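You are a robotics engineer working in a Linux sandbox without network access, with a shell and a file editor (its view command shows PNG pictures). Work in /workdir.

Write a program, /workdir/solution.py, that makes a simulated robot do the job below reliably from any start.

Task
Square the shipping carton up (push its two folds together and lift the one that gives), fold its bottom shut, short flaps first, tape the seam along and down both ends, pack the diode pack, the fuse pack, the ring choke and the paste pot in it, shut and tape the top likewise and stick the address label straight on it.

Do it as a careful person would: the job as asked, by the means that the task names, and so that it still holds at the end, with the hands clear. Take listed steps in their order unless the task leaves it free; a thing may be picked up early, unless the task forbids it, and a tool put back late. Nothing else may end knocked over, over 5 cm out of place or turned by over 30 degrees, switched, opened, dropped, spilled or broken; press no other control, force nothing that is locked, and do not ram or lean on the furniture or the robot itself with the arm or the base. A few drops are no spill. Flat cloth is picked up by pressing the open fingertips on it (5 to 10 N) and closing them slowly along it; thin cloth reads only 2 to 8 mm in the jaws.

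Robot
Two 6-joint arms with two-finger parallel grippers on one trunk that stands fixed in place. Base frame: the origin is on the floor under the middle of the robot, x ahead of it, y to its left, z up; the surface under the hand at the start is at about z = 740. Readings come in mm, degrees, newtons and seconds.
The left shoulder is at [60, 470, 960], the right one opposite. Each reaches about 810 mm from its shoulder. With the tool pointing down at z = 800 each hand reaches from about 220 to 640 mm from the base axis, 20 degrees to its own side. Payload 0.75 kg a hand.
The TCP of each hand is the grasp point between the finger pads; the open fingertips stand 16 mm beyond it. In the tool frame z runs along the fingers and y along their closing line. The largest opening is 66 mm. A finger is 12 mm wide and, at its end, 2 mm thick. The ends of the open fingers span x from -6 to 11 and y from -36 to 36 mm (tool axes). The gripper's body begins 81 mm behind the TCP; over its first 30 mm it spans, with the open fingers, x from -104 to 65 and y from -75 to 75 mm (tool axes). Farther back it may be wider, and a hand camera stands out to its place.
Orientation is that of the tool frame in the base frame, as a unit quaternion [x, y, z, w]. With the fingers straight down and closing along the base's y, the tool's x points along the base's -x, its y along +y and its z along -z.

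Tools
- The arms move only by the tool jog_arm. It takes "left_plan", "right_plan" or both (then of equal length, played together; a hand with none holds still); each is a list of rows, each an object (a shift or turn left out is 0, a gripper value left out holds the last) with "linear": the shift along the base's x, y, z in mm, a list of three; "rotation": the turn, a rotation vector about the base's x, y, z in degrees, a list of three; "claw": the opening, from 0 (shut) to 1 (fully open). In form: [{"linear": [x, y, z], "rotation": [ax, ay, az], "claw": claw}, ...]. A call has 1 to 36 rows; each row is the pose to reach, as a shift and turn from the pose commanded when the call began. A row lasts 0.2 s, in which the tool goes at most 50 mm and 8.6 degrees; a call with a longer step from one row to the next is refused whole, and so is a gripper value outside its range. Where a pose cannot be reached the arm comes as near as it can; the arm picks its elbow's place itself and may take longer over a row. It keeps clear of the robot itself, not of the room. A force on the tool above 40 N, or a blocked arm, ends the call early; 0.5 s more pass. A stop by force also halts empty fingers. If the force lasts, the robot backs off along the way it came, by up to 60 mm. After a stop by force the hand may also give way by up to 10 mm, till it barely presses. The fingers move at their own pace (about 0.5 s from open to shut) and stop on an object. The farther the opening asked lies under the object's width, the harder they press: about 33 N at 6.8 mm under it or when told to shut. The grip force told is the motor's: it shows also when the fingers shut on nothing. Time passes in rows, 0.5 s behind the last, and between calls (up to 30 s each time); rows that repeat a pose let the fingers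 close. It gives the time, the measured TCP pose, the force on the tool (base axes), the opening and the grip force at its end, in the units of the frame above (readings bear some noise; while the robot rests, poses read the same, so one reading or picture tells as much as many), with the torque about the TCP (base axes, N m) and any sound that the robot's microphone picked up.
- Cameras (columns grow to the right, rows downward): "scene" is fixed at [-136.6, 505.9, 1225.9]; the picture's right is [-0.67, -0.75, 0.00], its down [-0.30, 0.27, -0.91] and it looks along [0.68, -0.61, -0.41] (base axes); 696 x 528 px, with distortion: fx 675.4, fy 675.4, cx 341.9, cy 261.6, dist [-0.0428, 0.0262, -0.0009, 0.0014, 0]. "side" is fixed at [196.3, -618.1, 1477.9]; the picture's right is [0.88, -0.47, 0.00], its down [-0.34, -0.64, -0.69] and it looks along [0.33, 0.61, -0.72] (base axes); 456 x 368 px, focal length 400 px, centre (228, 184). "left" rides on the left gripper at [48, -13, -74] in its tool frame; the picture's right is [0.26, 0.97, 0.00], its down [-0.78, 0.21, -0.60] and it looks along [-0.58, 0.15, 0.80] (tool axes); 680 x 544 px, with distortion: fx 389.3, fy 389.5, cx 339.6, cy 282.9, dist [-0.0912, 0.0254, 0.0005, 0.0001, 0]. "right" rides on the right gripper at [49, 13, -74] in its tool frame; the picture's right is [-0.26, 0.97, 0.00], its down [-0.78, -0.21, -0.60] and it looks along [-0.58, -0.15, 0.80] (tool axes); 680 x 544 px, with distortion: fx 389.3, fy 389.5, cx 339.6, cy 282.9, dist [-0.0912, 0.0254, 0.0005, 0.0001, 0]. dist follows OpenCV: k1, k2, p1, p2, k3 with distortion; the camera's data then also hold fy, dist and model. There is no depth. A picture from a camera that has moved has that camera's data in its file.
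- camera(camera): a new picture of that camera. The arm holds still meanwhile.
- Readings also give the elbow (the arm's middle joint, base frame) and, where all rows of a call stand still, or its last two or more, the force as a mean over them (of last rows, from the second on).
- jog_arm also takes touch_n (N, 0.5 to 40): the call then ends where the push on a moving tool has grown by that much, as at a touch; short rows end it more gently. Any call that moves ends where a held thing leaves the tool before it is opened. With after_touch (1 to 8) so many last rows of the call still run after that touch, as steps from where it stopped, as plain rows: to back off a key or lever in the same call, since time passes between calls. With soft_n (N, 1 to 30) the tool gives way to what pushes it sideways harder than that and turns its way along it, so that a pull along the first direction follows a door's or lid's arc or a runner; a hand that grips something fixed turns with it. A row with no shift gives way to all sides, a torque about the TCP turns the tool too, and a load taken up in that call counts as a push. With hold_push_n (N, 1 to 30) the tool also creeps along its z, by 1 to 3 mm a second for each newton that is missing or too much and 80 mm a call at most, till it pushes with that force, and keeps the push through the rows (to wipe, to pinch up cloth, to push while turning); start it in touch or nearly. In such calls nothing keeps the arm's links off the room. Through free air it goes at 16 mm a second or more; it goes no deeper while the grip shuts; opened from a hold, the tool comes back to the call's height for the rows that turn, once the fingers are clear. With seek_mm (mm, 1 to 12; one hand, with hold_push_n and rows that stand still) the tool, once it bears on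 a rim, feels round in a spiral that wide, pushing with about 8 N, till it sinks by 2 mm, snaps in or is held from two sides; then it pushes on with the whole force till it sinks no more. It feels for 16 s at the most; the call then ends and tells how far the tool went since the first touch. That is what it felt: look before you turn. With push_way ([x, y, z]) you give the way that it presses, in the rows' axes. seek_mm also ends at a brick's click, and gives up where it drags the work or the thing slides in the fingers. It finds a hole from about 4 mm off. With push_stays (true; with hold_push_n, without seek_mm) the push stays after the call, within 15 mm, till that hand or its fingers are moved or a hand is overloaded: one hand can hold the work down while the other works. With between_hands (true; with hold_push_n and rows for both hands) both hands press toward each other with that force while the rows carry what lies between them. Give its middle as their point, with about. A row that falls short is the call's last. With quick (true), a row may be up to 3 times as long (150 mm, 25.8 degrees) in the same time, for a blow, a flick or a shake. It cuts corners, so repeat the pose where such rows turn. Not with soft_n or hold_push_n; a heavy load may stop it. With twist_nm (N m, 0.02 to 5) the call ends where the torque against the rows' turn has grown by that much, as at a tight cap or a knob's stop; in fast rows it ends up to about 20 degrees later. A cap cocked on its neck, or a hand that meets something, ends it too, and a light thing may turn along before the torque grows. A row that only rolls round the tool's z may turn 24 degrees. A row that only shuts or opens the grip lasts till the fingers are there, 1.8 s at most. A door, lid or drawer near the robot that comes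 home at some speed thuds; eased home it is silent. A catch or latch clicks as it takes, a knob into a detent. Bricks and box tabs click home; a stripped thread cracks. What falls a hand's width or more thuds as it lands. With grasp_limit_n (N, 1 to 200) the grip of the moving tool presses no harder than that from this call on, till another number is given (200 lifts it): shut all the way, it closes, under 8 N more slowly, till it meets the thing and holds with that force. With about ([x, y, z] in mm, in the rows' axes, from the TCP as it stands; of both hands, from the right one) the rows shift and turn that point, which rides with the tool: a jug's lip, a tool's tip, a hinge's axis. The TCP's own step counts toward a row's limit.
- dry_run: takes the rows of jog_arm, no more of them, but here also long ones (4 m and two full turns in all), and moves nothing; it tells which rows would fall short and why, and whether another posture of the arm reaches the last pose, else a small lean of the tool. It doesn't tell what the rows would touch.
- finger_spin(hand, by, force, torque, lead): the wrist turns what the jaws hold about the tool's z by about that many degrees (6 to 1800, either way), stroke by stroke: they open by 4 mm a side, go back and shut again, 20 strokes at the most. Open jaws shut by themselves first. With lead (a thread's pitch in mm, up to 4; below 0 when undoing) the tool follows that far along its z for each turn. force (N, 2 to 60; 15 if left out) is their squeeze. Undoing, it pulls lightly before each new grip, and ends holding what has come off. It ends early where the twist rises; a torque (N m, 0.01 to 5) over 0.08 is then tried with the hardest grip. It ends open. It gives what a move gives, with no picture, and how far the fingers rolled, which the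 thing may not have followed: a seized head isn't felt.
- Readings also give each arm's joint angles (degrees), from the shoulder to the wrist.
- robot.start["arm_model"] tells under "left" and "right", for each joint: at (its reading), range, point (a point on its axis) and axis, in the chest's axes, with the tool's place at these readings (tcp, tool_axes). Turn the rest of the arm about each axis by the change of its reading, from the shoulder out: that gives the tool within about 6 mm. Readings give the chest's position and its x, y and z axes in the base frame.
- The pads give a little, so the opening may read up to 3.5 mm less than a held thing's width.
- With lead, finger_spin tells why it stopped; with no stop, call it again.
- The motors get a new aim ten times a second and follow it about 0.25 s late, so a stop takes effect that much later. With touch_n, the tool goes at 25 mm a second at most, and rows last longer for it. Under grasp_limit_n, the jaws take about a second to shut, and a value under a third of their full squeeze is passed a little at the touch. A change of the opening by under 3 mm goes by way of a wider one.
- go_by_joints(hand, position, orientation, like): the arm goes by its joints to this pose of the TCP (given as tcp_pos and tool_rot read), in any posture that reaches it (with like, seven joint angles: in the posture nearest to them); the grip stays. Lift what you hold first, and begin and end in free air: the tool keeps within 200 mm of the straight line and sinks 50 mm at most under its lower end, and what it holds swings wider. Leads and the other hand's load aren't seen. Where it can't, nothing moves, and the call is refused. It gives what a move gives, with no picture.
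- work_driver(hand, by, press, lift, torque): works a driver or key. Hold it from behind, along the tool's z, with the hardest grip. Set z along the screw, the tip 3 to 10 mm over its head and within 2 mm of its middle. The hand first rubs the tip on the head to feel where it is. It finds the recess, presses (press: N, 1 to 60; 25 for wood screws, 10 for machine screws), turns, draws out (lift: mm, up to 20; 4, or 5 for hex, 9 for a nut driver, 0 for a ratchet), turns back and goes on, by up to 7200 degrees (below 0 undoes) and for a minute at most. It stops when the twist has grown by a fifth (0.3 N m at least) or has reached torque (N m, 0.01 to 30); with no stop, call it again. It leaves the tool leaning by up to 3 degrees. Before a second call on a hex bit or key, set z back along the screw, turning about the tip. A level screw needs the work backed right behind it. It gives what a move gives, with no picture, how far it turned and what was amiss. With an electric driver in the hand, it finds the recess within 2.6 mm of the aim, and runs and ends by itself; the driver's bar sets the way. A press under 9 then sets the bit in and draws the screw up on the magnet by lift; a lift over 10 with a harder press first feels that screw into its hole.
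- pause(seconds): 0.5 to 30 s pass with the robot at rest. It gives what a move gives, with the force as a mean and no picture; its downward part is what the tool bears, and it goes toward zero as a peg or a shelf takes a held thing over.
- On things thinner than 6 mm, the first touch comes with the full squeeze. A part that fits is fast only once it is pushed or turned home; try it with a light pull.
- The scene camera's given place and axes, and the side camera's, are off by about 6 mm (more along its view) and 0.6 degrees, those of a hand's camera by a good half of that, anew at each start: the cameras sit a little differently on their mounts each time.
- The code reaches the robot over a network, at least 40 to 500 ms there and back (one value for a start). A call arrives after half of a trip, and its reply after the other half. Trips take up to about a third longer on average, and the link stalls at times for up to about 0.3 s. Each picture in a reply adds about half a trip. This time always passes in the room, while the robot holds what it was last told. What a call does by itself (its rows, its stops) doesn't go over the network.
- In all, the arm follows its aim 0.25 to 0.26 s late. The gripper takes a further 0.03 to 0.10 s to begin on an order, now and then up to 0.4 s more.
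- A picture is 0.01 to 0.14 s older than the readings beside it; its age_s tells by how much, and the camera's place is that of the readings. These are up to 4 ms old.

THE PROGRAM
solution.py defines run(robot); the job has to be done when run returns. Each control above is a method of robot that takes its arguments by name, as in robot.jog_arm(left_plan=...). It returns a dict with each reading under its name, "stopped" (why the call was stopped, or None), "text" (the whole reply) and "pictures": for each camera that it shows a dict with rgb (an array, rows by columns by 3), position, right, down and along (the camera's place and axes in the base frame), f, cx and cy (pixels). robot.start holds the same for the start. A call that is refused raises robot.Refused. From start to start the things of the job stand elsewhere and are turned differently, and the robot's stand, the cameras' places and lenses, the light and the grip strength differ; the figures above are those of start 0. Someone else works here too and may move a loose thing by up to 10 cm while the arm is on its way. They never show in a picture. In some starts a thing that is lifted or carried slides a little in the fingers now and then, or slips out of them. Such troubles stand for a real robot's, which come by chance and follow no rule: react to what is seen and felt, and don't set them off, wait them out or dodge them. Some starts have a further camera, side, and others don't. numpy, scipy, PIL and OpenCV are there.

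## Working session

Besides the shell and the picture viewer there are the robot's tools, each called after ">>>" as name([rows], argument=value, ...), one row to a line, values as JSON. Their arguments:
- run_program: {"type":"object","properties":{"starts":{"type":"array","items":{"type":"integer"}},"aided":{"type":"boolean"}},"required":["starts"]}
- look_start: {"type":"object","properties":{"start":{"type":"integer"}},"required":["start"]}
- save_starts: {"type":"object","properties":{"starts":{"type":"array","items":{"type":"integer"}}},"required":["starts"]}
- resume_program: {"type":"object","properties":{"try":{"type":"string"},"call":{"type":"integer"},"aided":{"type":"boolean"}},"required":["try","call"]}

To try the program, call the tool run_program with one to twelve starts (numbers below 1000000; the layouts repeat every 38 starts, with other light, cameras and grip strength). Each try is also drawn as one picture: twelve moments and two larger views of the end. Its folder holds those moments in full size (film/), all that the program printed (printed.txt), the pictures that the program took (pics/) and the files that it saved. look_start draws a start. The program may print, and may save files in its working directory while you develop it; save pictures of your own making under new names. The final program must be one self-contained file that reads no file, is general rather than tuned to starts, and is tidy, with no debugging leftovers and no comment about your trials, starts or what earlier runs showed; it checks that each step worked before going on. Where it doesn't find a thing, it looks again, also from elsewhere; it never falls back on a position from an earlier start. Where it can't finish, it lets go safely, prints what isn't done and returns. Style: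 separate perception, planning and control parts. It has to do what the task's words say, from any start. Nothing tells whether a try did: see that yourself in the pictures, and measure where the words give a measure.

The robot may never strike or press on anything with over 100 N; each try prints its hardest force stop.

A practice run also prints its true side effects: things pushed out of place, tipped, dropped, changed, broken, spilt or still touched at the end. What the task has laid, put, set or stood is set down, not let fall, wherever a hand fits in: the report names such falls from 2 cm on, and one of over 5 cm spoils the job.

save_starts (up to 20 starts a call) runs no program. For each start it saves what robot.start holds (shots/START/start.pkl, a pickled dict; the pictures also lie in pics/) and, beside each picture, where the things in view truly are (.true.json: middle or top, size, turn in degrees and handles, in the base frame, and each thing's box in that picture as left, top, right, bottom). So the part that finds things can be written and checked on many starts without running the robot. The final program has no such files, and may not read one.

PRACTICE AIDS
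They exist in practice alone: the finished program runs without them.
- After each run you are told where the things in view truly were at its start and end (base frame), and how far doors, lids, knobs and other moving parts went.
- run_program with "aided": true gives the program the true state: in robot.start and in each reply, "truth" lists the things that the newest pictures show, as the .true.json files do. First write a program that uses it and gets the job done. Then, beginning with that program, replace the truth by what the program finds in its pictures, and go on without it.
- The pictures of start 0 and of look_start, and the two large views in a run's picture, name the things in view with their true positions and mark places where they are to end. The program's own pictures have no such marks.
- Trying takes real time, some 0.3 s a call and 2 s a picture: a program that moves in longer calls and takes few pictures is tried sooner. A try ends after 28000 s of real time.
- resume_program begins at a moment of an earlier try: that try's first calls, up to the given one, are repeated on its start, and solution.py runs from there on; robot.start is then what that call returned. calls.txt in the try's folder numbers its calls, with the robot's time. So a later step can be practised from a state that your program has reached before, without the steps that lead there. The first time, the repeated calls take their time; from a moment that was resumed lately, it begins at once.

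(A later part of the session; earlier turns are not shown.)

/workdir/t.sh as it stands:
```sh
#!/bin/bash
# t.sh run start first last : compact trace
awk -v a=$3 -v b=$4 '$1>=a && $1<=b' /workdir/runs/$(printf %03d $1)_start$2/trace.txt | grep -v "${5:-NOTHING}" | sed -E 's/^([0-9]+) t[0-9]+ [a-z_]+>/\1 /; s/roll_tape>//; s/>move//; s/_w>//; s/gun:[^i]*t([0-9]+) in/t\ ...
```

```bash
cd /workdir && sed -n 105,190p prog/f_job.py && sed -n 545,766p prog/f_job.py
```

```text
                ('standing the carton up', self.stand_up), *closing('bottom'), ('turning the carton over', self.turn_over),
                *((f'packing the {name}', functools.partial(self.pack, name)) for name in GOODS),
                *closing('top'), ('sticking the label on', self.stick_label), ('putting the label feeder back', self.restore_feeder)]

    def attempt(self, stage):
        """Does a step; after trouble the hands are drawn back, the carton is found anew and it is tried again."""
        self.tries, surprises = 0, 0
        for attempt in itertools.count():
            self.wary = surprises < 2
            try:
                if attempt:
                    self.recover()
                return stage()
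            except Moved as trouble:
                print(trouble)
                surprises += 1
            except (Trouble, self.rig.robot.Refused) as trouble:
                print(trouble)
                self.tries += 1
                if self.tries >= TRIES:
                    raise Trouble(trouble) from trouble

    # ---- Common moves

    def rest(self, *hands):
        for hand in hands:
            self.rig.travel(hand, REST)

    def approach(self, poses, gaps, back=STANDOFF, check=True):
        """Brings the hands along their fingers to poses by the carton, after a last look at it."""
        for hand, tool in poses.items():
            self.rig.travel(hand, backed(tool, back), gaps[hand], hold=1)
        if check and self.wary:
            self.eyes.confirm_carton(*poses)
        self.rig.move(step=15, hold=1, **poses)
        self.rig.settle(*poses)

    def leave(self, *hands, back=STANDOFF):
        self.rig.move(step=15, pushes=dict.fromkeys(hands, NO_PUSH), **{hand: backed(self.rig[hand].goal, back) for hand in hands})

    def lift_off(self, hand, shift):
        """Eases a downward push before the hand rises, so that it drags nothing along."""
        goal = self.rig[hand].goal
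        self.rig.move(step=4, pushes={hand: NO_PUSH}, **{hand: shifted(goal, 12 * Z)})
        self.rig.move(step=12, **{hand: shifted(goal, shift)})

    def withdraw(self):
        """Frees the hands from whatever they touch. The gun is put back while the left hand still holds the carton."""
        rig = self.rig
        for hand in HANDS[::-1]:
            arm = rig[hand]
            if arm.held and not holds(arm):
                self.scene.lose(arm.held[0], arm.tool @ inverse(arm.held[1]))
                arm.release()
            arm.ease()
            if not arm.held:
                rig.stay(3, gaps={hand: min(arm.gap + 14, FULL_GAP) if arm.gap > arm.opening + 1 else arm.opening})
            for _ in range(4):
                goal = plan_retreat(self.scene, hand, arm.goal, arm.opening, arm.load, rig[OTHER[hand]].balls(20))
                if goal is None:
                    break
                rig.move(step=12, **{hand: goal})
            if arm.held and arm.held[0] == 'gun':
                self.return_gun()

    def recover(self):
        self.withdraw()
        carton = self.scene.carton
        if carton is not None and self.scene.gun is not None:
            self.eyes.see_carton(flaps=(2, 3) if carton.standing else ())

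    def give_up(self):
        """Sets down what the hands hold, puts the feeder back and takes the hands away, as far as each can be done."""
        def empty_hands():
            for hand in HANDS:
                if self.rig[hand].held and self.rig[hand].held[0] != 'gun':
                    self.set_aside(hand)
            if self.gun_home is not None:
                self.return_gun()

        for step in (self.withdraw, empty_hands, self.restore_feeder, self.withdraw, functools.partial(self.rest, *HANDS)):
            with contextlib.suppress(Trouble, self.rig.robot.Refused):
                step()

    # ---- Getting to know the room


    # ---- Taping

    def find_gun(self):
        """A standing gun is seen from the side that shows its hub."""
        scene = self.scene
        if scene.gun_stands:
            side = wrap(atan2(*scene.gun[1::-1, 2]) - toward_shoulder('right', scene.gun[:3, 3]))
            scene.gun, _ = self.eyes.find('gun', scene.gun, ('right',), 0, distance=300, wanted=1, side=side)
        else:
            scene.gun[2, 3] = scene.table + GUN_HALF
            scene.gun, _ = self.eyes.find('gun', scene.gun, ('right',), swing=40 if self.gun_home is None else 180, distance=330, wanted=1)

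    def grip_gun(self, grip):
        rig, scene = self.rig, self.scene
        tool = scene.gun @ grip
        rig.travel('right', backed(tool, 90), 44, hold=2)
        if self.wary:
            self.eyes.confirm('right', 'gun', scene.gun)
        rig.move(step=15, hold=1, right=backed(tool, 12))
        rig.settle('right')
        rig.move(step=4, hold=1, right=tool)
        self.gun_home = scene.gun if self.gun_home is None else self.gun_home
        self.close('right', 'gun', grip)

    def hang_gun(self, *way):
        self.rig.move(step=12, pushes={'right': gun_wrench(way[-1], 0 * Z)}, right=list(way))
        self.check_hold(self.rig['right'])

    def fetch_gun(self, grip):
        """Gets the gun to hang from the right hand in that grip, whether it lies, stands or is held in the other one."""
        scene, arm = self.scene, self.rig['right']
        while not arm.held or not np.allclose(arm.held[1], grip):
            if arm.held:
                self.stand_gun()
            self.find_gun()
            if scene.gun_stands:
                standing = scene.gun
                self.grip_gun(grip)
                self.hang_gun(shifted(standing @ grip, 20 * Z), shifted(standing @ pose(rot_z(-STANDING_TILT)) @ grip, HANGING * Z))
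            else:
                self.raise_gun()

    def raise_gun(self):
        plan = plan_raising(self.scene, self.scene.gun)
        if plan.score < 0:
            raise Trouble('the gun cannot be raised where it lies')
        raised = plan.tools['right']
        self.grip_gun(BENCH_GRIP)
        for shares, force in ((np.arange(1, 7) / 16, 2), (np.arange(7, 17) / 16, 3)):
            self.rig.move(pushes={'right': force * Z}, right=[raised(share) for share in shares])
        self.hang_gun(shifted(raised(1), HANGING * Z))

    def stand_gun(self):
        """Stands the gun on its roller and its roll. If it has slid in the jaws, it meets the bench early."""
        rig, scene, arm = self.rig, self.scene, self.rig['right']
        held, stood = arm.held[1], plan_standing(scene, self.gun_home[:3, 3]).tools['right']
        self.hang_gun(*gun_way(scene, arm.goal, stood(0, HANGING, held), arm.load))
        for height in (58, 43, 28, 14, 0):
            goal = stood(STANDING_TILT, height, held)
            rig.move(step=8 if height else 4, hold=2, pushes={'right': gun_wrench(goal, 0 * Z) * (height > 0)}, right=goal)
            early = (arm.tool - goal)[2, 3]
            if early > 7:
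                break
        slid = (height + early) / cos(STANDING_TILT) if early > 7 else 0
        if slid:
            rig.move(step=4, hold=2, pushes={'right': NO_PUSH}, right=shifted(goal, early * Z))
        self.check_hold(arm)
        rig.stay(4, gaps={'right': 44})
        arm.release()
        standing = stood(STANDING_TILT, 0, WORLD)
        scene.gun = shifted(standing, slid * standing[:3, 0] * (1, 1, 0))
        self.leave('right', back=90)

    def return_gun(self):
        rig, scene, arm = self.rig, self.scene, self.rig['right']
        self.fetch_gun(BENCH_GRIP)
        raised = plan_raising(scene, self.gun_home).tools['right']
        upright = np.degrees(np.arccos(-arm.goal[2, 2])) / 90
        if upright > 0.9:
            self.hang_gun(shifted(raised(1), HANGING * Z))
        for shares, force in ((np.linspace(1, 0.4, 10), 4), (np.linspace(0.4, 0, 7), 1)):
            rig.move(step=15, pushes={'right': force * Z}, right=[raised(share * min(upright, 1)) for share in shares])
        rig.stay(4, gaps={'right': 44}, pushes={'right': NO_PUSH})
        arm.release()
        scene.gun = self.gun_home
        self.leave('right', back=80)
        self.find_gun()
        distance, angle = apart(scene.gun, self.gun_home)
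        if distance > 35 or angle > 20:
            raise Trouble('the gun is not back in its place')
        self.gun_home = None

    def press_top(self, spot, gap, force):
        """The left hand comes down on the long flaps and keeps them shut."""
        self.rig.travel('left', shifted(spot, 30 * Z), gap, hold=1)
        self.rig.move(step=6, hold=3, pushes={'left': -force * Z}, left=spot)
        self.check_shut('left')

    def check_shut(self, hand):
        if lowest(self.rig[hand].tool) > self.scene.carton.top + 9:
            raise Trouble('the long flaps do not lie flat')

    def shut_seam(self):
        """The right hand shuts the long flaps, and the left one takes them over."""
        rig, scene, carton = self.rig, self.scene, self.scene.carton
        spot = plan_pressing(scene, carton, plan_taping(scene, carton), False).tools['left']()
        right = plan_shutting(scene, carton, spot).tools['right']
        self.rest('left')
        rig.travel('right', right(70), FULL_GAP, hold=1)
        if self.wary:
            self.eyes.confirm_carton('right')
        rig.settle('right')
        rig.move(step=6, hold=3, pushes={'right': -20 * Z}, right=right(0))
        self.check_shut('right')
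        scene.carton = replace(carton, up=SHUT)
        self.press_top(spot, FULL_GAP, 22)
        rig.move(step=10, pushes={'right': NO_PUSH}, right=[right(0), right(70)])

    def roll_tape(self):
        rig, scene, arm = self.rig, self.scene, self.rig['right']
        carton = scene.carton
        taping, ahead = plan_taping(scene, carton), seam_frame(carton)[:3, 0]
        gun = taping.tools['right']

        def roll(force, *stations, step=5, hold=0):
            rig.move(step, 3, hold, pushes={'right': gun_wrench(gun(*stations[-1]), force)}, right=[gun(*station) for station in stations])
            self.check_hold(arm)

        def press(way, force, *station):
            """Returns the push that makes the roller bear on an end wall with that force; much more would twist the gun."""
            push, gap = 4.0, arm.gap
            for _ in range(6):
                roll(push * way, station, step=3, hold=2)
                lack = force - roller_force(arm.tool, arm.moment, way)
                if lack < (0.8 if 'rip' in rig.heard else 0.3) or arm.gap > gap + 2:
                    break
                push += min(lack, 2.5)
            return push * way

        def lay(force, station):
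            """Rolls on to the station; tells whether tape was heard to be laid."""
            heard = len(rig.heard)
            roll(force, station, step=4)
            if 'snap' in rig.heard:
                raise Trouble('the tape tore')
            return 'rip' in rig.heard[heard:]

        def height():
            return (inverse(seam_frame(carton)) @ arm.tool @ inverse(GUN_GRIP))[2, 3]

        def lay_top(*spots):
            """The roller is aimed at the height where it rests, and lower if the tape does not stick."""
            for along, share in spots:
                station = (along, height(), share)
                if not any(lay(-force * Z, station) for force in (13, 18, 23)):
                    raise Trouble('the tape does not stick to the flaps')

        def lay_near_end(force):
            """Rolls down the near wall until the tape is long enough, or is cut."""
            sag = np.clip(-9 - height(), -10, 10)
            roll(0 * Z, (131, sag - 19, 1))
            rig.heard = ''
            push = press(-ahead, force, 116, sag - 19, 1)
            heard = len(rig.heard)
            for depth in (29, 39, 48):
                roll(push if 'rip' in rig.heard else push - depth / 25 * ahead, (116, sag - depth, 1), step=4)
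                if 'snap' in rig.heard:
                    break
            if 'rip' not in (rig.heard if height() < -33 else rig.heard[heard:]):
                raise Trouble('the tape does not take on the near end')
            if 'snap' in rig.heard:
                roll(0 * Z, (140, sag - depth, 1), (150, -30, 0.3), step=12)
            else:
                roll(-2 * ahead, (116, sag - depth, 0.3))
                roll(0 * Z, (150, -30, 0.3), step=12)

        rig.move(right=gun_way(scene, arm.goal, gun(-140, -45, 0, 110), arm.load))
        for force in (5.6, 6.4):
            rig.heard = ''
            roll(0 * Z, (-135, -56, 0), step=20, hold=1)
            rig.settle('right')
            roll(0 * Z, (-126, -53, 0), step=4)
            push = press(ahead, force, -116, -48, 0)
            roll(push, (-116, -37, 0), step=4)
            rig.heard = rig.heard.rpartition('snap')[2]     # a scrap cut off this low down does no harm
            if lay(push, (-116, -8, 0)) or 'rip' in rig.heard and roller_force(arm.tool, arm.moment, ahead) > 3:
                break
        else:
            raise Trouble('the tape does not take on the far end')
        roll(0 * Z, (-119, -4, 0), (-114, 22, 0), (-92, 20, 0), step=4)
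        roll(-13 * Z, (-92, 8, 0), step=3, hold=2)
        lay_top((-50, 0), (-5, 0))
        self.lift_off('left', 50 * Z + 10 * ahead)
        self.press_top(plan_pressing(scene, carton, taping, True).tools['left'](), 0, 20)
        lay_top((45, 0.05), (94, 0.1))
        roll(0 * Z, (100, 20, 0.1), step=3)
        roll(0 * Z, (118, 22, 1), (131, 9, 1), (131, -9, 1), step=6, hold=1)
        lay_near_end(force)
        roll(0 * Z, (170, 60, 0.1), step=15)

    def tape(self):
        rig, scene = self.rig, self.scene
        if not self.taped:
            self.fold_long_flaps()
            self.bring(taping_scores, grid((370, 420), (-70, -120, -170), (0,)))
            self.shut_seam()
            self.eyes.see_carton(('right',))
            self.fetch_gun(GUN_GRIP)
            self.roll_tape()
            self.taped = True
            self.lift_off('left', 50 * Z)
        if self.gun_home is not None:
            self.return_gun()
        views = self.eyes.see_carton(flaps=(2, 3))
        if min(scene.carton.up[2:]) < 75 or share_of(views, tape_colour, apply(seam_frame(scene.carton), np.outer(np.linspace(-90, 90, 40), X))) < 0.85:
            self.taped = False
            raise Trouble('the seam is not taped shut')
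        scene.carton = replace(scene.carton, up=SHUT)

    # ---- Packing
```

```bash
cd /workdir && ./t.sh 76 36 672 716 | cut -c1-200; ./t.sh 76 65 350 400 | cut -c1-160 | head -30
```

```text
672 shut_seam>press_top>travel |l [352 -167 938] e[-1 -1 0] F[-5 17 0] g65.9/0 btf=4 c[410 -234 856]y2t90 
673 shut_seam>press_top |l [352 -166 906] e[-1 0 -1] F[0 -4 17] g65.9/0 c[410 -236 856]y2t90 
674 shut_seam |r [462 -163 972] e[-1 0 -2] F[1 1 -5] g65.8/0 btf=2 c[410 -236 856]y2t90 
675 see>see_carton>look>travel |r [257 -296 1122] e[-2 1 3] F[5 4 7] g65.8/0 btf=2 c[410 -236 856]y2t90 
677 fetch_gun>find_gun>find>look>travel |r [326 -482 989] e[1 1 -2] F[1 0 4] g65.8/0 btf=2 c[410 -236 856]y2t90 
679 fetch_gun>raise_gun>grip_gun>travel |r [387 -500 832] e[-1 1 -1] F[2 -1 5] g43.8/0 btf=2 c[410 -236 856]y2t90 t0 tool[-57 16 79] M0.01
681 fetch_gun>raise_gun>grip_gun |r [387 -502 755] e[-1 -1 0] F[2 0 4] g43.8/0 btf=2 c[410 -236 856]y2t90 t0 tool[-58 17 2] M-0.02
682 fetch_gun>raise_gun>grip_gun>settle |r [389 -501 754] e[0 0 -1] F[-4 1 2] g43.8/0 btf=2 c[410 -236 856]y2t90 t0 tool[-56 16 1] M-0.03
683 fetch_gun>raise_gun>grip_gun |r [389 -500 743] e[1 1 0] F[-4 0 4] g43.8/0 btf=2 c[410 -236 856]y2t90 t0 tool[-56 16 -10] M-0.05
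684 fetch_gun>raise_gun>grip_gun>close>stay |r [390 -500 743] e[1 0 0] F[-7 1 3] g21.8/33 btf=2 c[410 -236 856]y2t90 t0 tool[-55 16 -10] M-0.06
685 fetch_gun>raise_gun |r [431 -385 826] e[0 0 0] F[12 0 -5] g0.0/26 btf=2 c[411 -236 856]y2t90 t0 tool[-69 -34 46] M0.04
686 withdraw>stay |r [431 -385 827] e[0 0 0] F[11 0 -4] g0.0/26 btf=2 c[411 -236 856]y2t90 
687 withdraw>stay |l [352 -166 907] e[0 0 0] F[1 -4 1] g65.9/0 btf=2 c[411 -236 856]y2t90 
688 withdraw |l [341 -151 941] e[-1 1 -7] F[6 -18 -2] g65.9/0 c[410 -236 856]y2t90 
689 see>see_carton>look>travel |l [304 6 1101] e[0 0 -4] F[5 -13 3] g65.9/0 c[410 -236 856]y2t90 
691 see>see_carton>look>travel |r [259 -296 1123] e[-1 0 4] F[5 3 5] g65.9/0 btf=2 c[410 -236 856]y2t90 
693 shut_seam>rest>travel |l [326 372 998] e[0 0 1] F[8 -4 1] g65.9/0 c[410 -236 856]y2t90 
694 shut_seam>travel |r [463 -163 978] e[-1 -2 4] F[-12 -9 -4] g65.9/0 btf=2 c[410 -236 856]y2t90 
696 shut_seam>settle |r [466 -160 974] e[2 2 0] F[-9 -6 -1] g65.9/0 btf=2 c[410 -236 856]y2t90 
697 shut_seam>settle |r [464 -161 970] e[1 1 -4] F[15 11 3] g65.9/0 btf=2 c[410 -236 856]y2t90 
698 shut_seam>settle |r [463 -162 974] e[0 -1 0] F[9 6 -2] g65.9/0 btf=2 c[410 -236 856]y2t90 
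699 shut_seam |r [462 -161 903] e[-2 0 -1] F[4 3 20] g65.6/0 btf=4 c[411 -234 856]y2t90 
701 shut_seam>press_top>travel |l [353 -165 938] e[0 0 0] F[-5 15 0] g65.9/0 btf=4 c[411 -234 856]y2t90 
702 shut_seam>press_top |l [353 -166 906] e[-1 -1 -1] F[3 -10 18] g65.9/0 c[411 -236 856]y2t90 
703 shut_seam |r [464 -163 971] e[0 -2 -3] F[2 1 -4] g65.8/0 btf=2 c[411 -236 856]y2t90 
704 see>see_carton>look>travel |r [258 -296 1120] e[0 0 1] F[5 3 6] g65.8/0 btf=2 c[411 -236 856]y2t90 
706 fetch_gun>find_gun>find>look>travel |r [365 -408 989] e[-1 -1 -2] F[0 0 4] g65.8/0 btf=2 c[411 -236 856]y2t90 
708 fetch_gun>raise_gun>grip_gun>travel |r [393 -443 832] e[-1 0 -1] F[1 0 5] g43.9/0 btf=2 c[411 -236 856]y2t90 t0 tool[-57 17 79] M0.04
710 fetch_gun>raise_gun>grip_gun |r [393 -443 755] e[0 0 1] F[2 0 4] g43.9/0 btf=2 c[411 -236 856]y2t90 t0 tool[-56 17 2] M0.08
711 fetch_gun>raise_gun>grip_gun |r [393 -443 743] e[-1 0 0] F[1 1 4] g43.9/0 btf=2 c[411 -236 856]y2t90 t0 tool[-57 17 -10] M0.03
712 fetch_gun>raise_gun>grip_gun>close>stay |r [393 -444 743] e[-1 -1 0] F[0 1 6] g21.6/33 btf=2 c[411 -236 856]y2t90 t0 tool[-57 17 -10] M0.00
713 fetch_gun>raise_gun |r [477 -350 850] e[0 0 0] F[10 0 -1] g0.0/26 btf=2 c[411 -236 856]y2t90 t0 tool[-69 -32 67] M0.04
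714 withdraw>stay |r [476 -350 850] e[0 0 0] F[10 0 -1] g0.0/26 btf=2 c[411 -236 856]y2t90 
715 withdraw>stay |l [353 -166 907] e[0 0 0] F[2 -4 2] g65.9/0 btf=2 c[411 -236 856]y2t90 
716 withdraw |l [341 -151 941] e[-1 0 -8] F[6 -17 -2] g65.9/0 c[411 -236 856]y2t90 
351 shut_seam>rest>travel |l [326 372 998] e[0 0 1] F[8 -4 2] g65.4/0 c[417 -232 856]y1t90 
352 shut_seam>travel |r [471 -162 972] e[0 0 -2] F[-12 -9 -4] g65.9/0 c[417 -232 856]y1t90 
354 shut_seam>settle |r [471 -162 975] e[1 0 0] F[9 8 0] g65.9/0 c[417 -232 856]y1t90 
355 shut_seam |r [469 -163 903] e[-1 0 -2] F[4 4 21] g65.2/0 btf=3 c[417 -229 856]y1t90 
357 shut_seam>press_top>travel |l [359 -166 938] e[-1 -1 0] F[-6 16 -1] g65.4/0 btf=3 c[418 -229 856]y1t90 
358 shut_seam>press_top |l [359 -166 908] e[-2 -1 0] F[1 -1 16] g65.4/0 btf=2 c[418 -230 856]y1t90 
359 shut_seam |r [470 -162 968] e[0 0 -6] F[2 2 -5] g65.6/0 btf=2 c[417 -230 856]y1t90 
360 see>see_carton>look>travel |r [278 -283 1111] e[-1 0 0] F[4 4 5] g65.6/0 btf=2 c[417 -230 856]y1t90 
362 fetch_gun>find_gun>find>look>travel |r [520 -381 980] e[0 -1 1] F[-10 -2 -2] g65.6/0 btf=2 c[417 -230 856]y1t90 
364 fetch_gun>find_gun>find>look>travel |r [554 -412 948] e[2 0 0] F[-1 -1 1] g65.6/0 btf=2 c[417 -230 856]y1t90 
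366 fetch_gun>find_gun>find>look>travel |r [486 -326 1051] e[-1 0 -2] F[11 3 3] g65.6/0 btf=2 c[417 -230 856]y1t90 
368 fetch_gun>find_gun>find>look>travel |r [441 -415 1160] e[-1 -1 1] F[1 0 -6] g65.6/0 btf=2 c[417 -230 856]y1t90 
370 fetch_gun>find_gun>find>look>travel |r [558 -452 1006] e[0 -1 -1] F[-2 0 2] g65.6/0 btf=2 c[417 -230 856]y1t90 
372 withdraw>stay |r [557 -452 1006] e[0 0 -1] F[-1 0 3] g65.6/0 btf=2 c[417 -230 856]y1t90 
373 withdraw>stay |l [360 -167 909] e[1 0 1] F[3 -9 5] g65.4/0 btf=2 c[418 -230 856]y1t90 
374 withdraw |l [341 -139 934] e[1 1 -5] F[7 -17 -2] g65.4/0 btf=2 c[418 -230 856]y1t90 
376 see>see_carton>look>travel |l [332 17 1099] e[0 0 -3] F[9 -12 5] g65.4/0 c[418 -230 856]y1t90 
378 see>see_carton>look>travel |r [280 -283 1112] e[0 -1 1] F[6 4 4] g65.6/0 btf=2 c[418 -230 856]y1t90 
380 shut_seam>rest>travel |l [327 372 999] e[0 0 2] F[8 -3 2] g65.4/0 c[418 -230 856]y1t90 
381 shut_seam>travel |r [470 -160 974] e[0 1 -1] F[-12 -9 -4] g65.6/0 btf=2 c[418 -230 856]y1t90 
383 shut_seam |r [470 -161 903] e[-1 0 -1] F[0 0 17] g65.4/0 btf=4 ftf=-2 c[418 -228 856]y1t90 
385 shut_seam>press_top>travel |l [360 -163 938] e[-1 0 0] F[-7 16 -1] g65.4/0 btf=4 ftf=-2 c[418 -228 856]y1t90 
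386 shut_seam>press_top |l [359 -163 908] e[-1 -1 0] F[-2 2 18] g65.5/0 btf=3 c[418 -230 856]y1t90 
387 shut_seam |r [472 -161 970] e[2 0 -4] F[0 1 -4] g66.0/0 btf=2 c[418 -230 856]y1t90 
388 see>see_carton>look>travel |r [280 -280 1112] e[0 1 1] F[5 4 4] g66.0/0 btf=2 c[418 -230 856]y1t90 
390 fetch_gun>find_gun>find>look>travel |r [520 -380 978] e[0 -1 -1] F[-10 -2 -1] g66.0/0 btf=2 c[418 -230 856]y1t90 
392 fetch_gun>find_gun>find>look>travel |r [553 -411 949] e[0 0 0] F[-11 -2 -2] g66.0/0 btf=2 c[418 -230 856]y1t90 
394 fetch_gun>find_gun>find>look>travel |r [487 -326 1052] e[0 1 -1] F[12 4 3] g66.0/0 btf=2 c[418 -230 856]y1t90 
396 fetch_gun>find_gun>find>look>travel |r [442 -414 1160] e[0 0 1] F[2 0 -5] g66.0/0 btf=2 c[418 -230 856]y1t90 
398 fetch_gun>find_gun>find>look>travel |r [557 -453 1007] e[0 -1 -1] F[0 -1 4] g66.0/0 btf=2 c[418 -230 856]y1t90 
```

```bash
cd /workdir && python sv.py 76 65 360 372 0.5; grep -n "gun" prog/a_geometry.py prog/b_models.py prog/c_perception.py prog/d_planning.py prog/d_stages.py prog/e_control.py | cut -c1-220; sed -n 24,88p prog/f_job.py
```

```text
prog/b_models.py:180:# The tape gun's frame lies in its roller: x from the handle to the nose, z along the roller.
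prog/b_models.py:218:    gun: np.ndarray = None
prog/b_models.py:230:        if self.gun is not None:
prog/b_models.py:231:            found['gun'] = [block(self.gun, *extent) for extent in GUN_BLOCKS]
prog/b_models.py:244:    def gun_stands(self):
prog/b_models.py:245:        return self.gun[2, 2] < 0.5
prog/b_models.py:264:        below = flat_pose(*frame[:2, 3], self.floor_at(frame[:3, 3]) + GUN_HALF * (name == 'gun'), atan2(-frame[0, 1], frame[1, 1]))
prog/c_perception.py:269:         'gun': Looks(red_colour, [disc((-107, 59), 36.7, (23.5,)), brick((-296, 22, -14), (-167, 42, 13))], 15),
prog/d_stages.py:541:# above the top, and the gun's tilt toward the way it runs.
prog/d_stages.py:545:STANDING_TILT = -41                                     # the gun stands by itself, on its roller and its roll
prog/d_stages.py:546:HANGING = 65                                            # the roller's height above the bench while the gun is carried
prog/d_stages.py:550:def gun_on_nose(table, foot, yaw, pitch):
prog/d_stages.py:551:    """The gun with its handle raised by pitch and its roller on the bench."""
prog/d_stages.py:556:def plan_raising(scene, gun):
prog/d_stages.py:557:    """The gun would pivot in the jaws if lifted level, so it is drawn up on its nose; the tool takes the share of that way."""
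prog/d_stages.py:562:        return gun_on_nose(scene.table - bearing, (1 - drawn) * gun[:3, 3] + drawn * foot,
prog/d_stages.py:563:                           yaw_of(gun) + drawn * (yaw - yaw_of(gun)), 90 * share) @ BENCH_GRIP
prog/d_stages.py:565:    options = [(np.linalg.norm((x, y) - gun[:2, 3]) / 60 + abs(yaw + 90) / 15, (np.array([x, y, 0]), yaw))
prog/d_stages.py:568:    return plan_hands(replace(scene, gun=None), [(share,) for share in (0, 0.25, 0.5, 0.75, 1)], None,
prog/d_stages.py:573:    """Where the gun can be stood up and taken anew; the tool takes the gun's tilt, its height and the grip."""
prog/d_stages.py:581:    return plan_hands(replace(scene, gun=None), samples, None, Wish('right', tool, options, 44, LOADED_ELBOW, load_balls('gun', BENCH_GRIP), 0),
prog/d_stages.py:589:def gun_at(carton, along, height, tilt):
prog/d_stages.py:593:def gun_wrench(tool, force):
prog/d_stages.py:594:    """What the hand has to bear for the gun's weight and for a force at its roller."""
prog/d_stages.py:595:    gun, tcp, weight = tool @ inverse(GUN_GRIP), tool[:3, 3], GUN_WEIGHT * Z
prog/d_stages.py:596:    moment = np.cross(gun[:3, 3] - tcp, force) + np.cross(apply(gun, GUN_MIDDLE) - tcp, weight)
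prog/d_stages.py:602:    idle, loaded = (gun_wrench(tool, force)[3:] @ tool[:3, 2] for force in (0 * way, way))
prog/d_stages.py:606:def gun_way(scene, start, goal, load):
prog/d_stages.py:607:    """Poses for straight moves, on which the gun keeps hanging as it does."""
prog/d_stages.py:623:        return shifted(gun_at(carton, along, height, 5 + share * (last_tilt - 5)) @ GUN_GRIP, -aside * carton.frame[:3, 1])
prog/d_stages.py:627:    gun = Wish('right', right, [(0, 70), (2, 64), (6, 58), (10, 52)], 22, LOADED_ELBOW, moved_balls(inverse(GUN_GRIP), GUN_BALLS), 0)
prog/d_stages.py:628:    return plan_hands(replace(scene, gun=None), stations, None, gun, touched=('carton',))
prog/d_stages.py:640:    gun = Wish('right', lambda _, *station: taping.tools['right'](*station), [(0, None)], 22,
prog/d_stages.py:642:    return plan_hands(replace(scene, gun=None), stations, [replace(carton, up=SHUT)] * len(stations), gun, Wish('left', left, options, gap))
prog/e_control.py:94:        with_gun = self.held and self.held[0] == 'gun'
prog/e_control.py:95:        self.target, self.push = self.joints, gun_wrench(self.tool, 0 * Z) if with_gun else wrench()
    """Takes the cameras to the things and keeps the scene up to date."""

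    def __init__(self, rig, scene):
        self.rig, self.scene = rig, scene
        self.other_states = ()
        self.filled = 0.15

    def look(self, hand, point, swing=0, elevation=52, distance=340, steady=False):
        """A list with one view of the point, or an empty one if the camera cannot get there."""
        rig = self.rig
        plan = plan_look(self.scene, hand, rig[hand].mount, rig[OTHER[hand]].balls(12), point,
                         toward_shoulder(hand, point) + swing, elevation, distance, steady)
        if plan.score < 0 or rig[hand].held:
            return []
        rig.travel(hand, plan.tools[hand](), FULL_GAP, hold=2)
        return [rig.picture(hand)]

    def find(self, name, near, hands, reach=130, swing=180, rise=0, distance=340, wanted=2, side=0):
        """The frame of a rigid thing, and the views that showed it."""
        views = []
        for (aside, far), hand in zip(VIEWPOINTS, itertools.cycle(hands)):
            views += self.look(hand, apply(near, LOOKS[name].centre), side + aside, 66, distance * far)
            frame, quality = locate(views[-2:], name, near, reach, swing, rise)
            if quality > LOOKS[name].good_fit:
                if len(views) >= wanted:
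                    return frame, views
                near = frame
        raise Trouble(f'the {name} was not found')

    def confirm(self, hand, name, frame):
        """Looks once more from where the hand stands, just before it takes the thing."""
        found, quality = locate([self.rig.picture(hand)], name, frame, 0)
        if quality < 0.6 * LOOKS[name].good_fit or np.linalg.norm(apply(found, LOOKS[name].centre) - apply(frame, LOOKS[name].centre)) > 9:
            raise Moved(f'the {name} is not where it was seen')

    def see_carton(self, hands=HANDS, flaps=()):
        """Finds the carton anew; returns the views."""
        scene = self.scene
        for swing, far in VIEWPOINTS[:4]:
            views = [view for hand in hands for view in self.look(hand, scene.carton.middle, swing, 52, 420 * far)]
            fits = [locate_carton(views, state, flaps) for state in (scene.carton, *self.other_states)]
            carton, quality = max(fits, key=lambda found: found[1])
            if quality > GOOD_FIT:
                scene.carton, self.other_states = carton, ()
                return views
        raise Trouble('the carton was not found')

    def see_inside(self, name):
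        """Whether a look from above shows the good in its place in the carton, or more on its floor than the last look did."""
        carton = self.scene.carton
        views = self.look('right', carton.middle, 0, 90, 280, steady=True)
        if not views:
            raise Trouble('the camera cannot look into the carton')
        slot, floor = (share_of(views, other_than_board, apply(carton.frame, patch(middle, half, GOODS[name][2] - SHORT_HINGE)))
                       for middle, half in ((SLOTS[name], (18, 18)), ((0, 0), (80, 56))))
        inside = slot > 0.3 or floor > self.filled + 0.03
        self.filled = floor if inside else self.filled
        return inside

    def confirm_carton(self, *hands):
        if any(disagreement(self.rig.picture(hand), self.scene.carton, self.scene.edge) > 0.1 for hand in hands):
            raise Moved('the carton is not where it was seen')


class Job:
```

View /workdir/tmp/a.png

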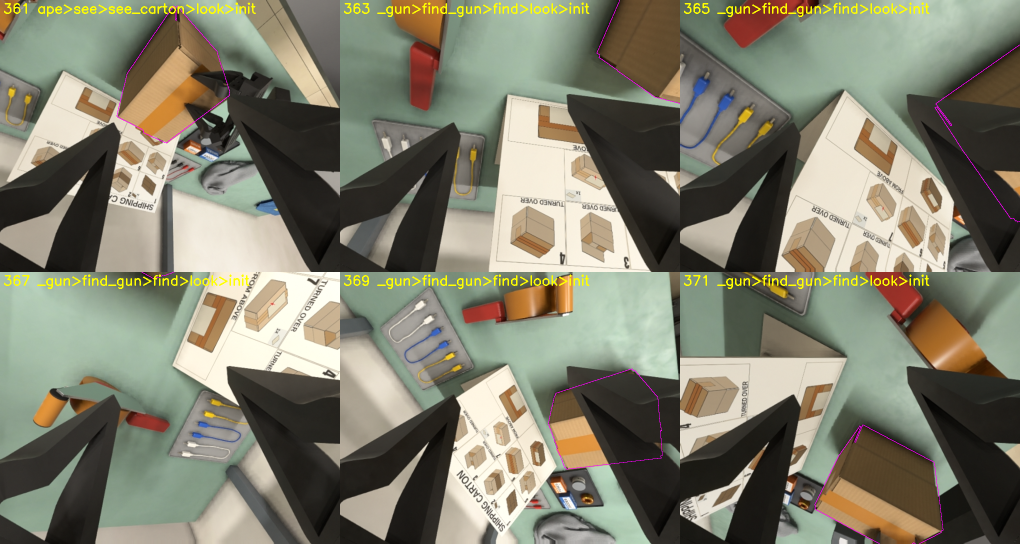

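```bash
cd /workdir && sed -n 176,200p prog/b_models.py; sed -n 240,275p prog/b_models.py; sed -n 236,335p prog/c_perception.py; sed -n 538,660p prog/d_stages.py; grep -n "VIEWPOINTS =" prog/*.py
```

```text
def flat_carton(middle):
    return Carton(middle @ pose(None, (-WIDTH / 2, 0, 0)) @ LYING, FLAT)


# The tape gun's frame lies in its roller: x from the handle to the nose, z along the roller.
GUN_HALF = 29.0
GUN_WEIGHT, GUN_MIDDLE = 5.0, np.array([-113, 43, 0.0])
GUN_BLOCKS = (((-162, 4, -29), (-52, 114, 29)), ((-296, 20, -29), (-160, 44, 20)), ((-60, -14, -29), (14, 40, 35)))
GUN_BALLS = np.vstack([balls_in((-296, 21, -14), (-160, 43, 14), 13), balls_in((-60, -12, -29), (12, 12, 40), 12),
                       balls_in((-50, 12, -29), (-8, 30, 29), 9),
                       [(-107 + 36 * cos(a), 59 + 36 * sin(a), z, 20) for a in range(0, 360, 30) for z in (-9, 9)]])
ROLLER = 12.5

FEEDER_SIZE, FEEDER_DRAG = np.array([110, 120, 75.0]), 12.0
LABEL_SIZE = np.array([114, 76.0])
TRAY_SIZE = np.array([210, 170, 12.0])
TRAY_FLOOR = 5.0
GOODS = {'diode pack': np.array([80, 45, 28.0]), 'fuse pack': np.array([60, 40, 30.0]),
         'ring choke': np.array([46, 46, 22.0]), 'paste pot': np.array([46, 46, 30.0])}
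ROUND = ('ring choke', 'paste pot')


def standing(frame, size):
    """The block of a thing whose frame lies in the middle of its foot."""
    return block(frame, size * (-0.5, -0.5, 0), size * (0.5, 0.5, 1))
            found['unseen'] = [block(WORLD, (240, -800, 740), (900, 500, self.table + 90))]
        return found

    @property
    def gun_stands(self):
        return self.gun[2, 2] < 0.5

    def floor_at(self, point):
        on_tray = (np.abs(apply(inverse(self.tray), point)[:2]) < TRAY_SIZE[:2] / 2).all()
        return self.table + TRAY_FLOOR * on_tray

    def shift_feeder(self, shift):
        self.feeder = shifted(self.feeder, shift)
        self.label = None if self.label is None else shifted(self.label, shift)

    def take(self, name):
        """The thing is in a hand now."""
        if name in GOODS:
            self.goods.pop(name, None)
        else:
            setattr(self, name, None)

    def lose(self, name, frame):
        """The thing has left the hand at that frame, and lies about there."""
        below = flat_pose(*frame[:2, 3], self.floor_at(frame[:3, 3]) + GUN_HALF * (name == 'gun'), atan2(-frame[0, 1], frame[1, 1]))
        if name in GOODS:
            self.goods[name] = below
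        else:
            setattr(self, name, below)

    def only(self, *names):
        return [solid for name in names for solid in self.solids()[name]]

    def blocks(self, *spared):
        return [solid for name, solids in self.solids().items() if name not in spared for solid in solids]


def brick(low, high):
    return corners(block(WORLD, low, high))


@dataclass
class Looks:
    """How a rigid thing shows: its colour, convex parts in its frame, and the height of its outline."""
    colour: object
    parts: list
    height: float
    period: int = 360
    good_fit: float = 0.5

    @property
    def centre(self):
        return np.append(np.mean([part[:, :2].mean(0) for part in self.parts], axis=0), 0)

    def centred(self):
        return replace(self, parts=[part - self.centre for part in self.parts])


def pack_looks(name, *tints):
    return Looks(pack_colour(*tints), [corners(standing(WORLD, GOODS[name]))], GOODS[name][2] * 0.7, 180, 0.45)


LOOKS = {'diode pack': pack_looks('diode pack', DIODE_TINT, (-0.08, 0.4)), 'fuse pack': pack_looks('fuse pack', FUSE_TINT, FUSE_TINT),
         'ring choke': Looks(choke_colour, [disc((0, 0), 22, (3, 21))], 14, 10, 0.42),
         'paste pot': Looks(pot_colour, [disc((0, 0), 22.5, (6, 30))], 25, 10, 0.45),
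         'label': Looks(label_colour, [corners(standing(WORLD, np.append(LABEL_SIZE, 0.3)))], 0, 180),
         'tray': Looks(dark_colour, [corners(standing(WORLD, TRAY_SIZE))], 8, 180),
         'feeder': Looks(dark_colour, [corners(standing(WORLD, FEEDER_SIZE))], 55, 180, 0.35),
         'gun': Looks(red_colour, [disc((-107, 59), 36.7, (23.5,)), brick((-296, 22, -14), (-167, 42, 13))], 15),
         'flat carton': Looks(board_colour, [corners(solid) for solid in flat_carton(WORLD).blocks()], 6, 180)}


def cover(view, parts):
    """A window of the picture and the mask, in it, of the convex parts."""
    outlines = [view.project(part) for part in parts]
    spread = np.vstack(outlines)
    low = np.clip(spread.min(0) - 12, 0, np.subtract(PICTURE, 1)).astype(int)
    high = np.clip(spread.max(0) + 12, low + 1, PICTURE).astype(int)
    mask = np.zeros((high - low)[::-1], np.uint8)
    for outline in outlines:
        cv2.fillConvexPoly(mask, cv2.convexHull(((outline - low) * 8).astype(np.int32)), 1, cv2.LINE_8, 3)
    return np.s_[low[1]:high[1], low[0]:high[0]], mask


def fit(views, colour, shape, steps, rounds=6):
    """The values, sought from zero on, at which the parts shape(values) cover the colour best.

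    Also returns how well they do: the agreement just inside and outside the outline, from -1 to 1.
    """
    maps = [(colour(view) * view.seen).astype(np.float32) for view in views]

    def score(values):
        parts = shape(values)
        covers = [cover(view, parts) for view in views]
        return sum(cv2.mean(votes[window], mask)[0] * cv2.countNonZero(mask) for votes, (window, mask) in zip(maps, covers))

    values, steps = np.zeros(len(steps)), np.array(steps, float)
    best = score(values)
    for _ in range(rounds):
        for _ in range(8):
            start = values
            for step in np.diag(steps)[steps > 0]:
                for trial in (values + step, values - step):
                    if (found := score(trial)) > best:
                        values, best = trial, found
                        break
            if values is start:
                break
            if (found := score(2 * values - start)) > best:
                values, best = 2 * values - start, found
        steps /= 2
    inside, outside = [], []
    for view, votes in zip(views, maps):
        window, mask = cover(view, shape(values))
        rim, seen = np.ones((11, 11), np.uint8), view.seen[window]
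        inside.append(votes[window][seen & (mask > cv2.erode(mask, rim))])
        outside.append(votes[window][seen & (mask < cv2.dilate(mask, rim))])
    inside, outside = np.concatenate(inside), np.concatenate(outside)
    return values, (inside.mean() - outside.mean()) / 2 if min(len(inside), len(outside)) > 250 else -1.0


def nudged(frame, values):
    """The frame shifted along x and y, turned about the vertical, and raised."""
    return pose(rot_z(values[2]) @ frame[:3, :3], frame[:3, 3] + (values[0], values[1], values[3] if len(values) > 3 else 0))


def search(views, looks, near, reach, swing):
    """The likeliest place within reach and swing of the frame near, from a map as seen from above."""
    cell, size = 4.0, max(np.abs(np.vstack(looks.parts)[:, :2]).max() * 1.42, 30) + 16
    half, border = int(size / cell), int((reach + size) / cell) + 1
    grid = np.arange(-border, border + 1) * cell
    plane = near[:3, 3] + np.dstack([*np.meshgrid(grid, grid), np.full((len(grid),) * 2, looks.height)])
    votes = counts = 0
    for view in views:
        pixels = view.project(plane).astype(np.float32)


# ---- Taping. The roller runs toward the robot; a station is its place along the seam, its height
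# above the top, and the gun's tilt toward the way it runs.

BENCH_GRIP = pose(axes_from(-Z, -X), (-197, 32, -10))   # as deep as the bench lets the fingers go
GUN_GRIP = pose(axes_from(-Z, -X), (-200, 32, -35))     # deep enough for the roller's push not to pry the jaws open
STANDING_TILT = -41                                     # the gun stands by itself, on its roller and its roll
HANGING = 65                                            # the roller's height above the bench while the gun is carried
NOSE = np.array([(ROLLER * cos(a), ROLLER * sin(a), -GUN_HALF) for a in range(0, 360, 10)])


def gun_on_nose(table, foot, yaw, pitch):
    """The gun with its handle raised by pitch and its roller on the bench."""
    rotation = rot_z(yaw) @ rot_y(pitch)
    return pose(rotation, np.append((foot + GUN_HALF * rotation[:, 2])[:2], table - (NOSE @ rotation.T)[:, 2].min()))


def plan_raising(scene, gun):
    """The gun would pivot in the jaws if lifted level, so it is drawn up on its nose; the tool takes the share of that way."""
    def tool(value, share):
        foot, yaw = value
        drawn = np.interp(share, (0.07, 0.75), (0, 1))
        bearing = np.interp(share, (0, 0.2, 0.65, 1), (0, 3.5, 3.5, 0))
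        return gun_on_nose(scene.table - bearing, (1 - drawn) * gun[:3, 3] + drawn * foot,
                           yaw_of(gun) + drawn * (yaw - yaw_of(gun)), 90 * share) @ BENCH_GRIP

    options = [(np.linalg.norm((x, y) - gun[:2, 3]) / 60 + abs(yaw + 90) / 15, (np.array([x, y, 0]), yaw))
               for x in (400, 450, 500) for y in (-380, -430, -480, -530) for yaw in (-90, -110, -70)]
    load = moved_balls(inverse(BENCH_GRIP), GUN_BALLS[GUN_BALLS[:, 0] < -60])
    return plan_hands(replace(scene, gun=None), [(share,) for share in (0, 0.25, 0.5, 0.75, 1)], None,
                      Wish('right', tool, options, 30, 54, load, 0), touched=('table',))


def plan_standing(scene, near):
    """Where the gun can be stood up and taken anew; the tool takes the gun's tilt, its height and the grip."""
    def tool(value, tilt, height, grip):
        foot, yaw = value
        return pose(rot_z(yaw) @ rot_y(90) @ rot_z(tilt), (*foot, scene.table + ROLLER + height)) @ grip

    options = [(np.linalg.norm((x, y) - near[:2]) / 60 + abs(yaw + 110) / 15, ((x, y), yaw))
               for x in (375, 400, 430) for y in (-380, -430, -480, -530) for yaw in (-110, -130)]
    samples = [(0, HANGING, BENCH_GRIP), (STANDING_TILT, 0, BENCH_GRIP), (STANDING_TILT, 0, GUN_GRIP)]
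    return plan_hands(replace(scene, gun=None), samples, None, Wish('right', tool, options, 44, LOADED_ELBOW, load_balls('gun', BENCH_GRIP), 0),
                      touched=('table',))


def seam_frame(carton):
    return carton.frame @ flat_pose(0, 0, OUTER[2], 180)


def gun_at(carton, along, height, tilt):
    return seam_frame(carton) @ pose(rot_z(90) @ rot_y(90) @ rot_z(tilt), (along, 0, height))


def gun_wrench(tool, force):
    """What the hand has to bear for the gun's weight and for a force at its roller."""
    gun, tcp, weight = tool @ inverse(GUN_GRIP), tool[:3, 3], GUN_WEIGHT * Z
    moment = np.cross(gun[:3, 3] - tcp, force) + np.cross(apply(gun, GUN_MIDDLE) - tcp, weight)
    return np.append(force + 1.4 * weight, moment / 1000)


def roller_force(tool, moment, way):
    """How hard the roller presses that way, told by the moment about the fingers, which reads truest."""
    idle, loaded = (gun_wrench(tool, force)[3:] @ tool[:3, 2] for force in (0 * way, way))
    return (-moment @ tool[:3, 2] - idle) / (loaded - idle)


def gun_way(scene, start, goal, load):
    """Poses for straight moves, on which the gun keeps hanging as it does."""
    def tool(corners_, leg, share):
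        return blend(corners_[leg], corners_[leg + 1], share)

    top = max(start[2, 3], goal[2, 3])
    options = [(rise / 30 + abs(late - 0.5) * 2, (start, shifted(via, Z * (top + rise - via[2, 3])), goal)) for rise in (0, 40, 80)
               for late in (0, 0.5, 1) for via in (blend(start, goal, late), pose(blend(start, goal, 0.5)[:3, :3], (start[0, 3], goal[1, 3], 0)),
                                                   pose(blend(start, goal, 0.5)[:3, :3], (goal[0, 3], start[1, 3], 0)))]
    samples = [(0, 0.33), (0, 0.67), (0, 1), (1, 0.33), (1, 0.67)]
    _, best = Reach('right', scene.blocks(), gap=22, load=load, elbow=54).best(tool, samples, options)
    return [best(0, 1), goal]


def plan_taping(scene, carton):
    """The right hand's tool takes a station and the share of the last tilt; the left one presses and braces."""
    def right(last_tilt, along, height, share, aside=0):
        return shifted(gun_at(carton, along, height, 5 + share * (last_tilt - 5)) @ GUN_GRIP, -aside * carton.frame[:3, 1])

    stations = [(-140, -45, 0, 110), (-135, -54, 0), (-112, 24, 0), (-5, 13, 0), (94, 13, 0.1), (118, 20, 1),
                (131, 8, 1), (116, -46, 1), (150, -30, 0.3), (170, 60, 0.1)]
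    gun = Wish('right', right, [(0, 70), (2, 64), (6, 58), (10, 52)], 22, LOADED_ELBOW, moved_balls(inverse(GUN_GRIP), GUN_BALLS), 0)
    return plan_hands(replace(scene, gun=None), stations, None, gun, touched=('carton',))


def plan_pressing(scene, carton, taping, bracing):
    """The left hand straddles the seam until the tape holds, then braces the carton beside the seam."""
    spot, gap = ((-10, 52), 0) if bracing else ((-52, 0), FULL_GAP)
    stations = [(-5, 13, 0), (45, 13, 0.05), (94, 13, 0.1), (116, -46, 1)] if bracing else [(-112, 24, 0), (-5, 13, 0)]

    def left(stance, *_):
        return carton.frame @ touching(stance, np.append(spot, OUTER[2]), Z)

    options = stances((90, 70, 110), (45, 38, 52), (180, 120, -120, 0)) if bracing else stances((140, 125, 160), (38, 30, 46), (180, 0))
    gun = Wish('right', lambda _, *station: taping.tools['right'](*station), [(0, None)], 22,
               load=moved_balls(inverse(GUN_GRIP), GUN_BALLS), standoff=0)
    return plan_hands(replace(scene, gun=None), stations, [replace(carton, up=SHUT)] * len(stations), gun, Wish('left', left, options, gap))


def plan_shutting(scene, carton, left):
    """The right hand straddles the seam and shuts both long flaps, so that the left one can take the pose left."""
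    def right(stance, height):
        return carton.frame @ touching(stance, np.array([58, 0, OUTER[2] + height]), Z)

    return plan_hands(scene, [(0,), (25,), (48,), (70,)], None, Wish('left', lambda *_: left, [(0, None)], FULL_GAP, standoff=0),
                      Wish('right', right, stances((0, 180), (0, 10, 20), (0, 180)), FULL_GAP, standoff=0))


def taping_scores(scene, carton):
    taping = plan_taping(scene, carton)
    yield taping.score
    for bracing in (True, False):
        pressing = plan_pressing(scene, carton, taping, bracing)
        yield pressing.score + 4
    yield plan_shutting(scene, carton, pressing.tools['left']()).score + 4
prog/f_job.py:14:VIEWPOINTS = ((0, 1), (35, 0.9), (-35, 1.25), (10, 1.6), (60, 1.1))    # swing round the thing, and share of the distance
```

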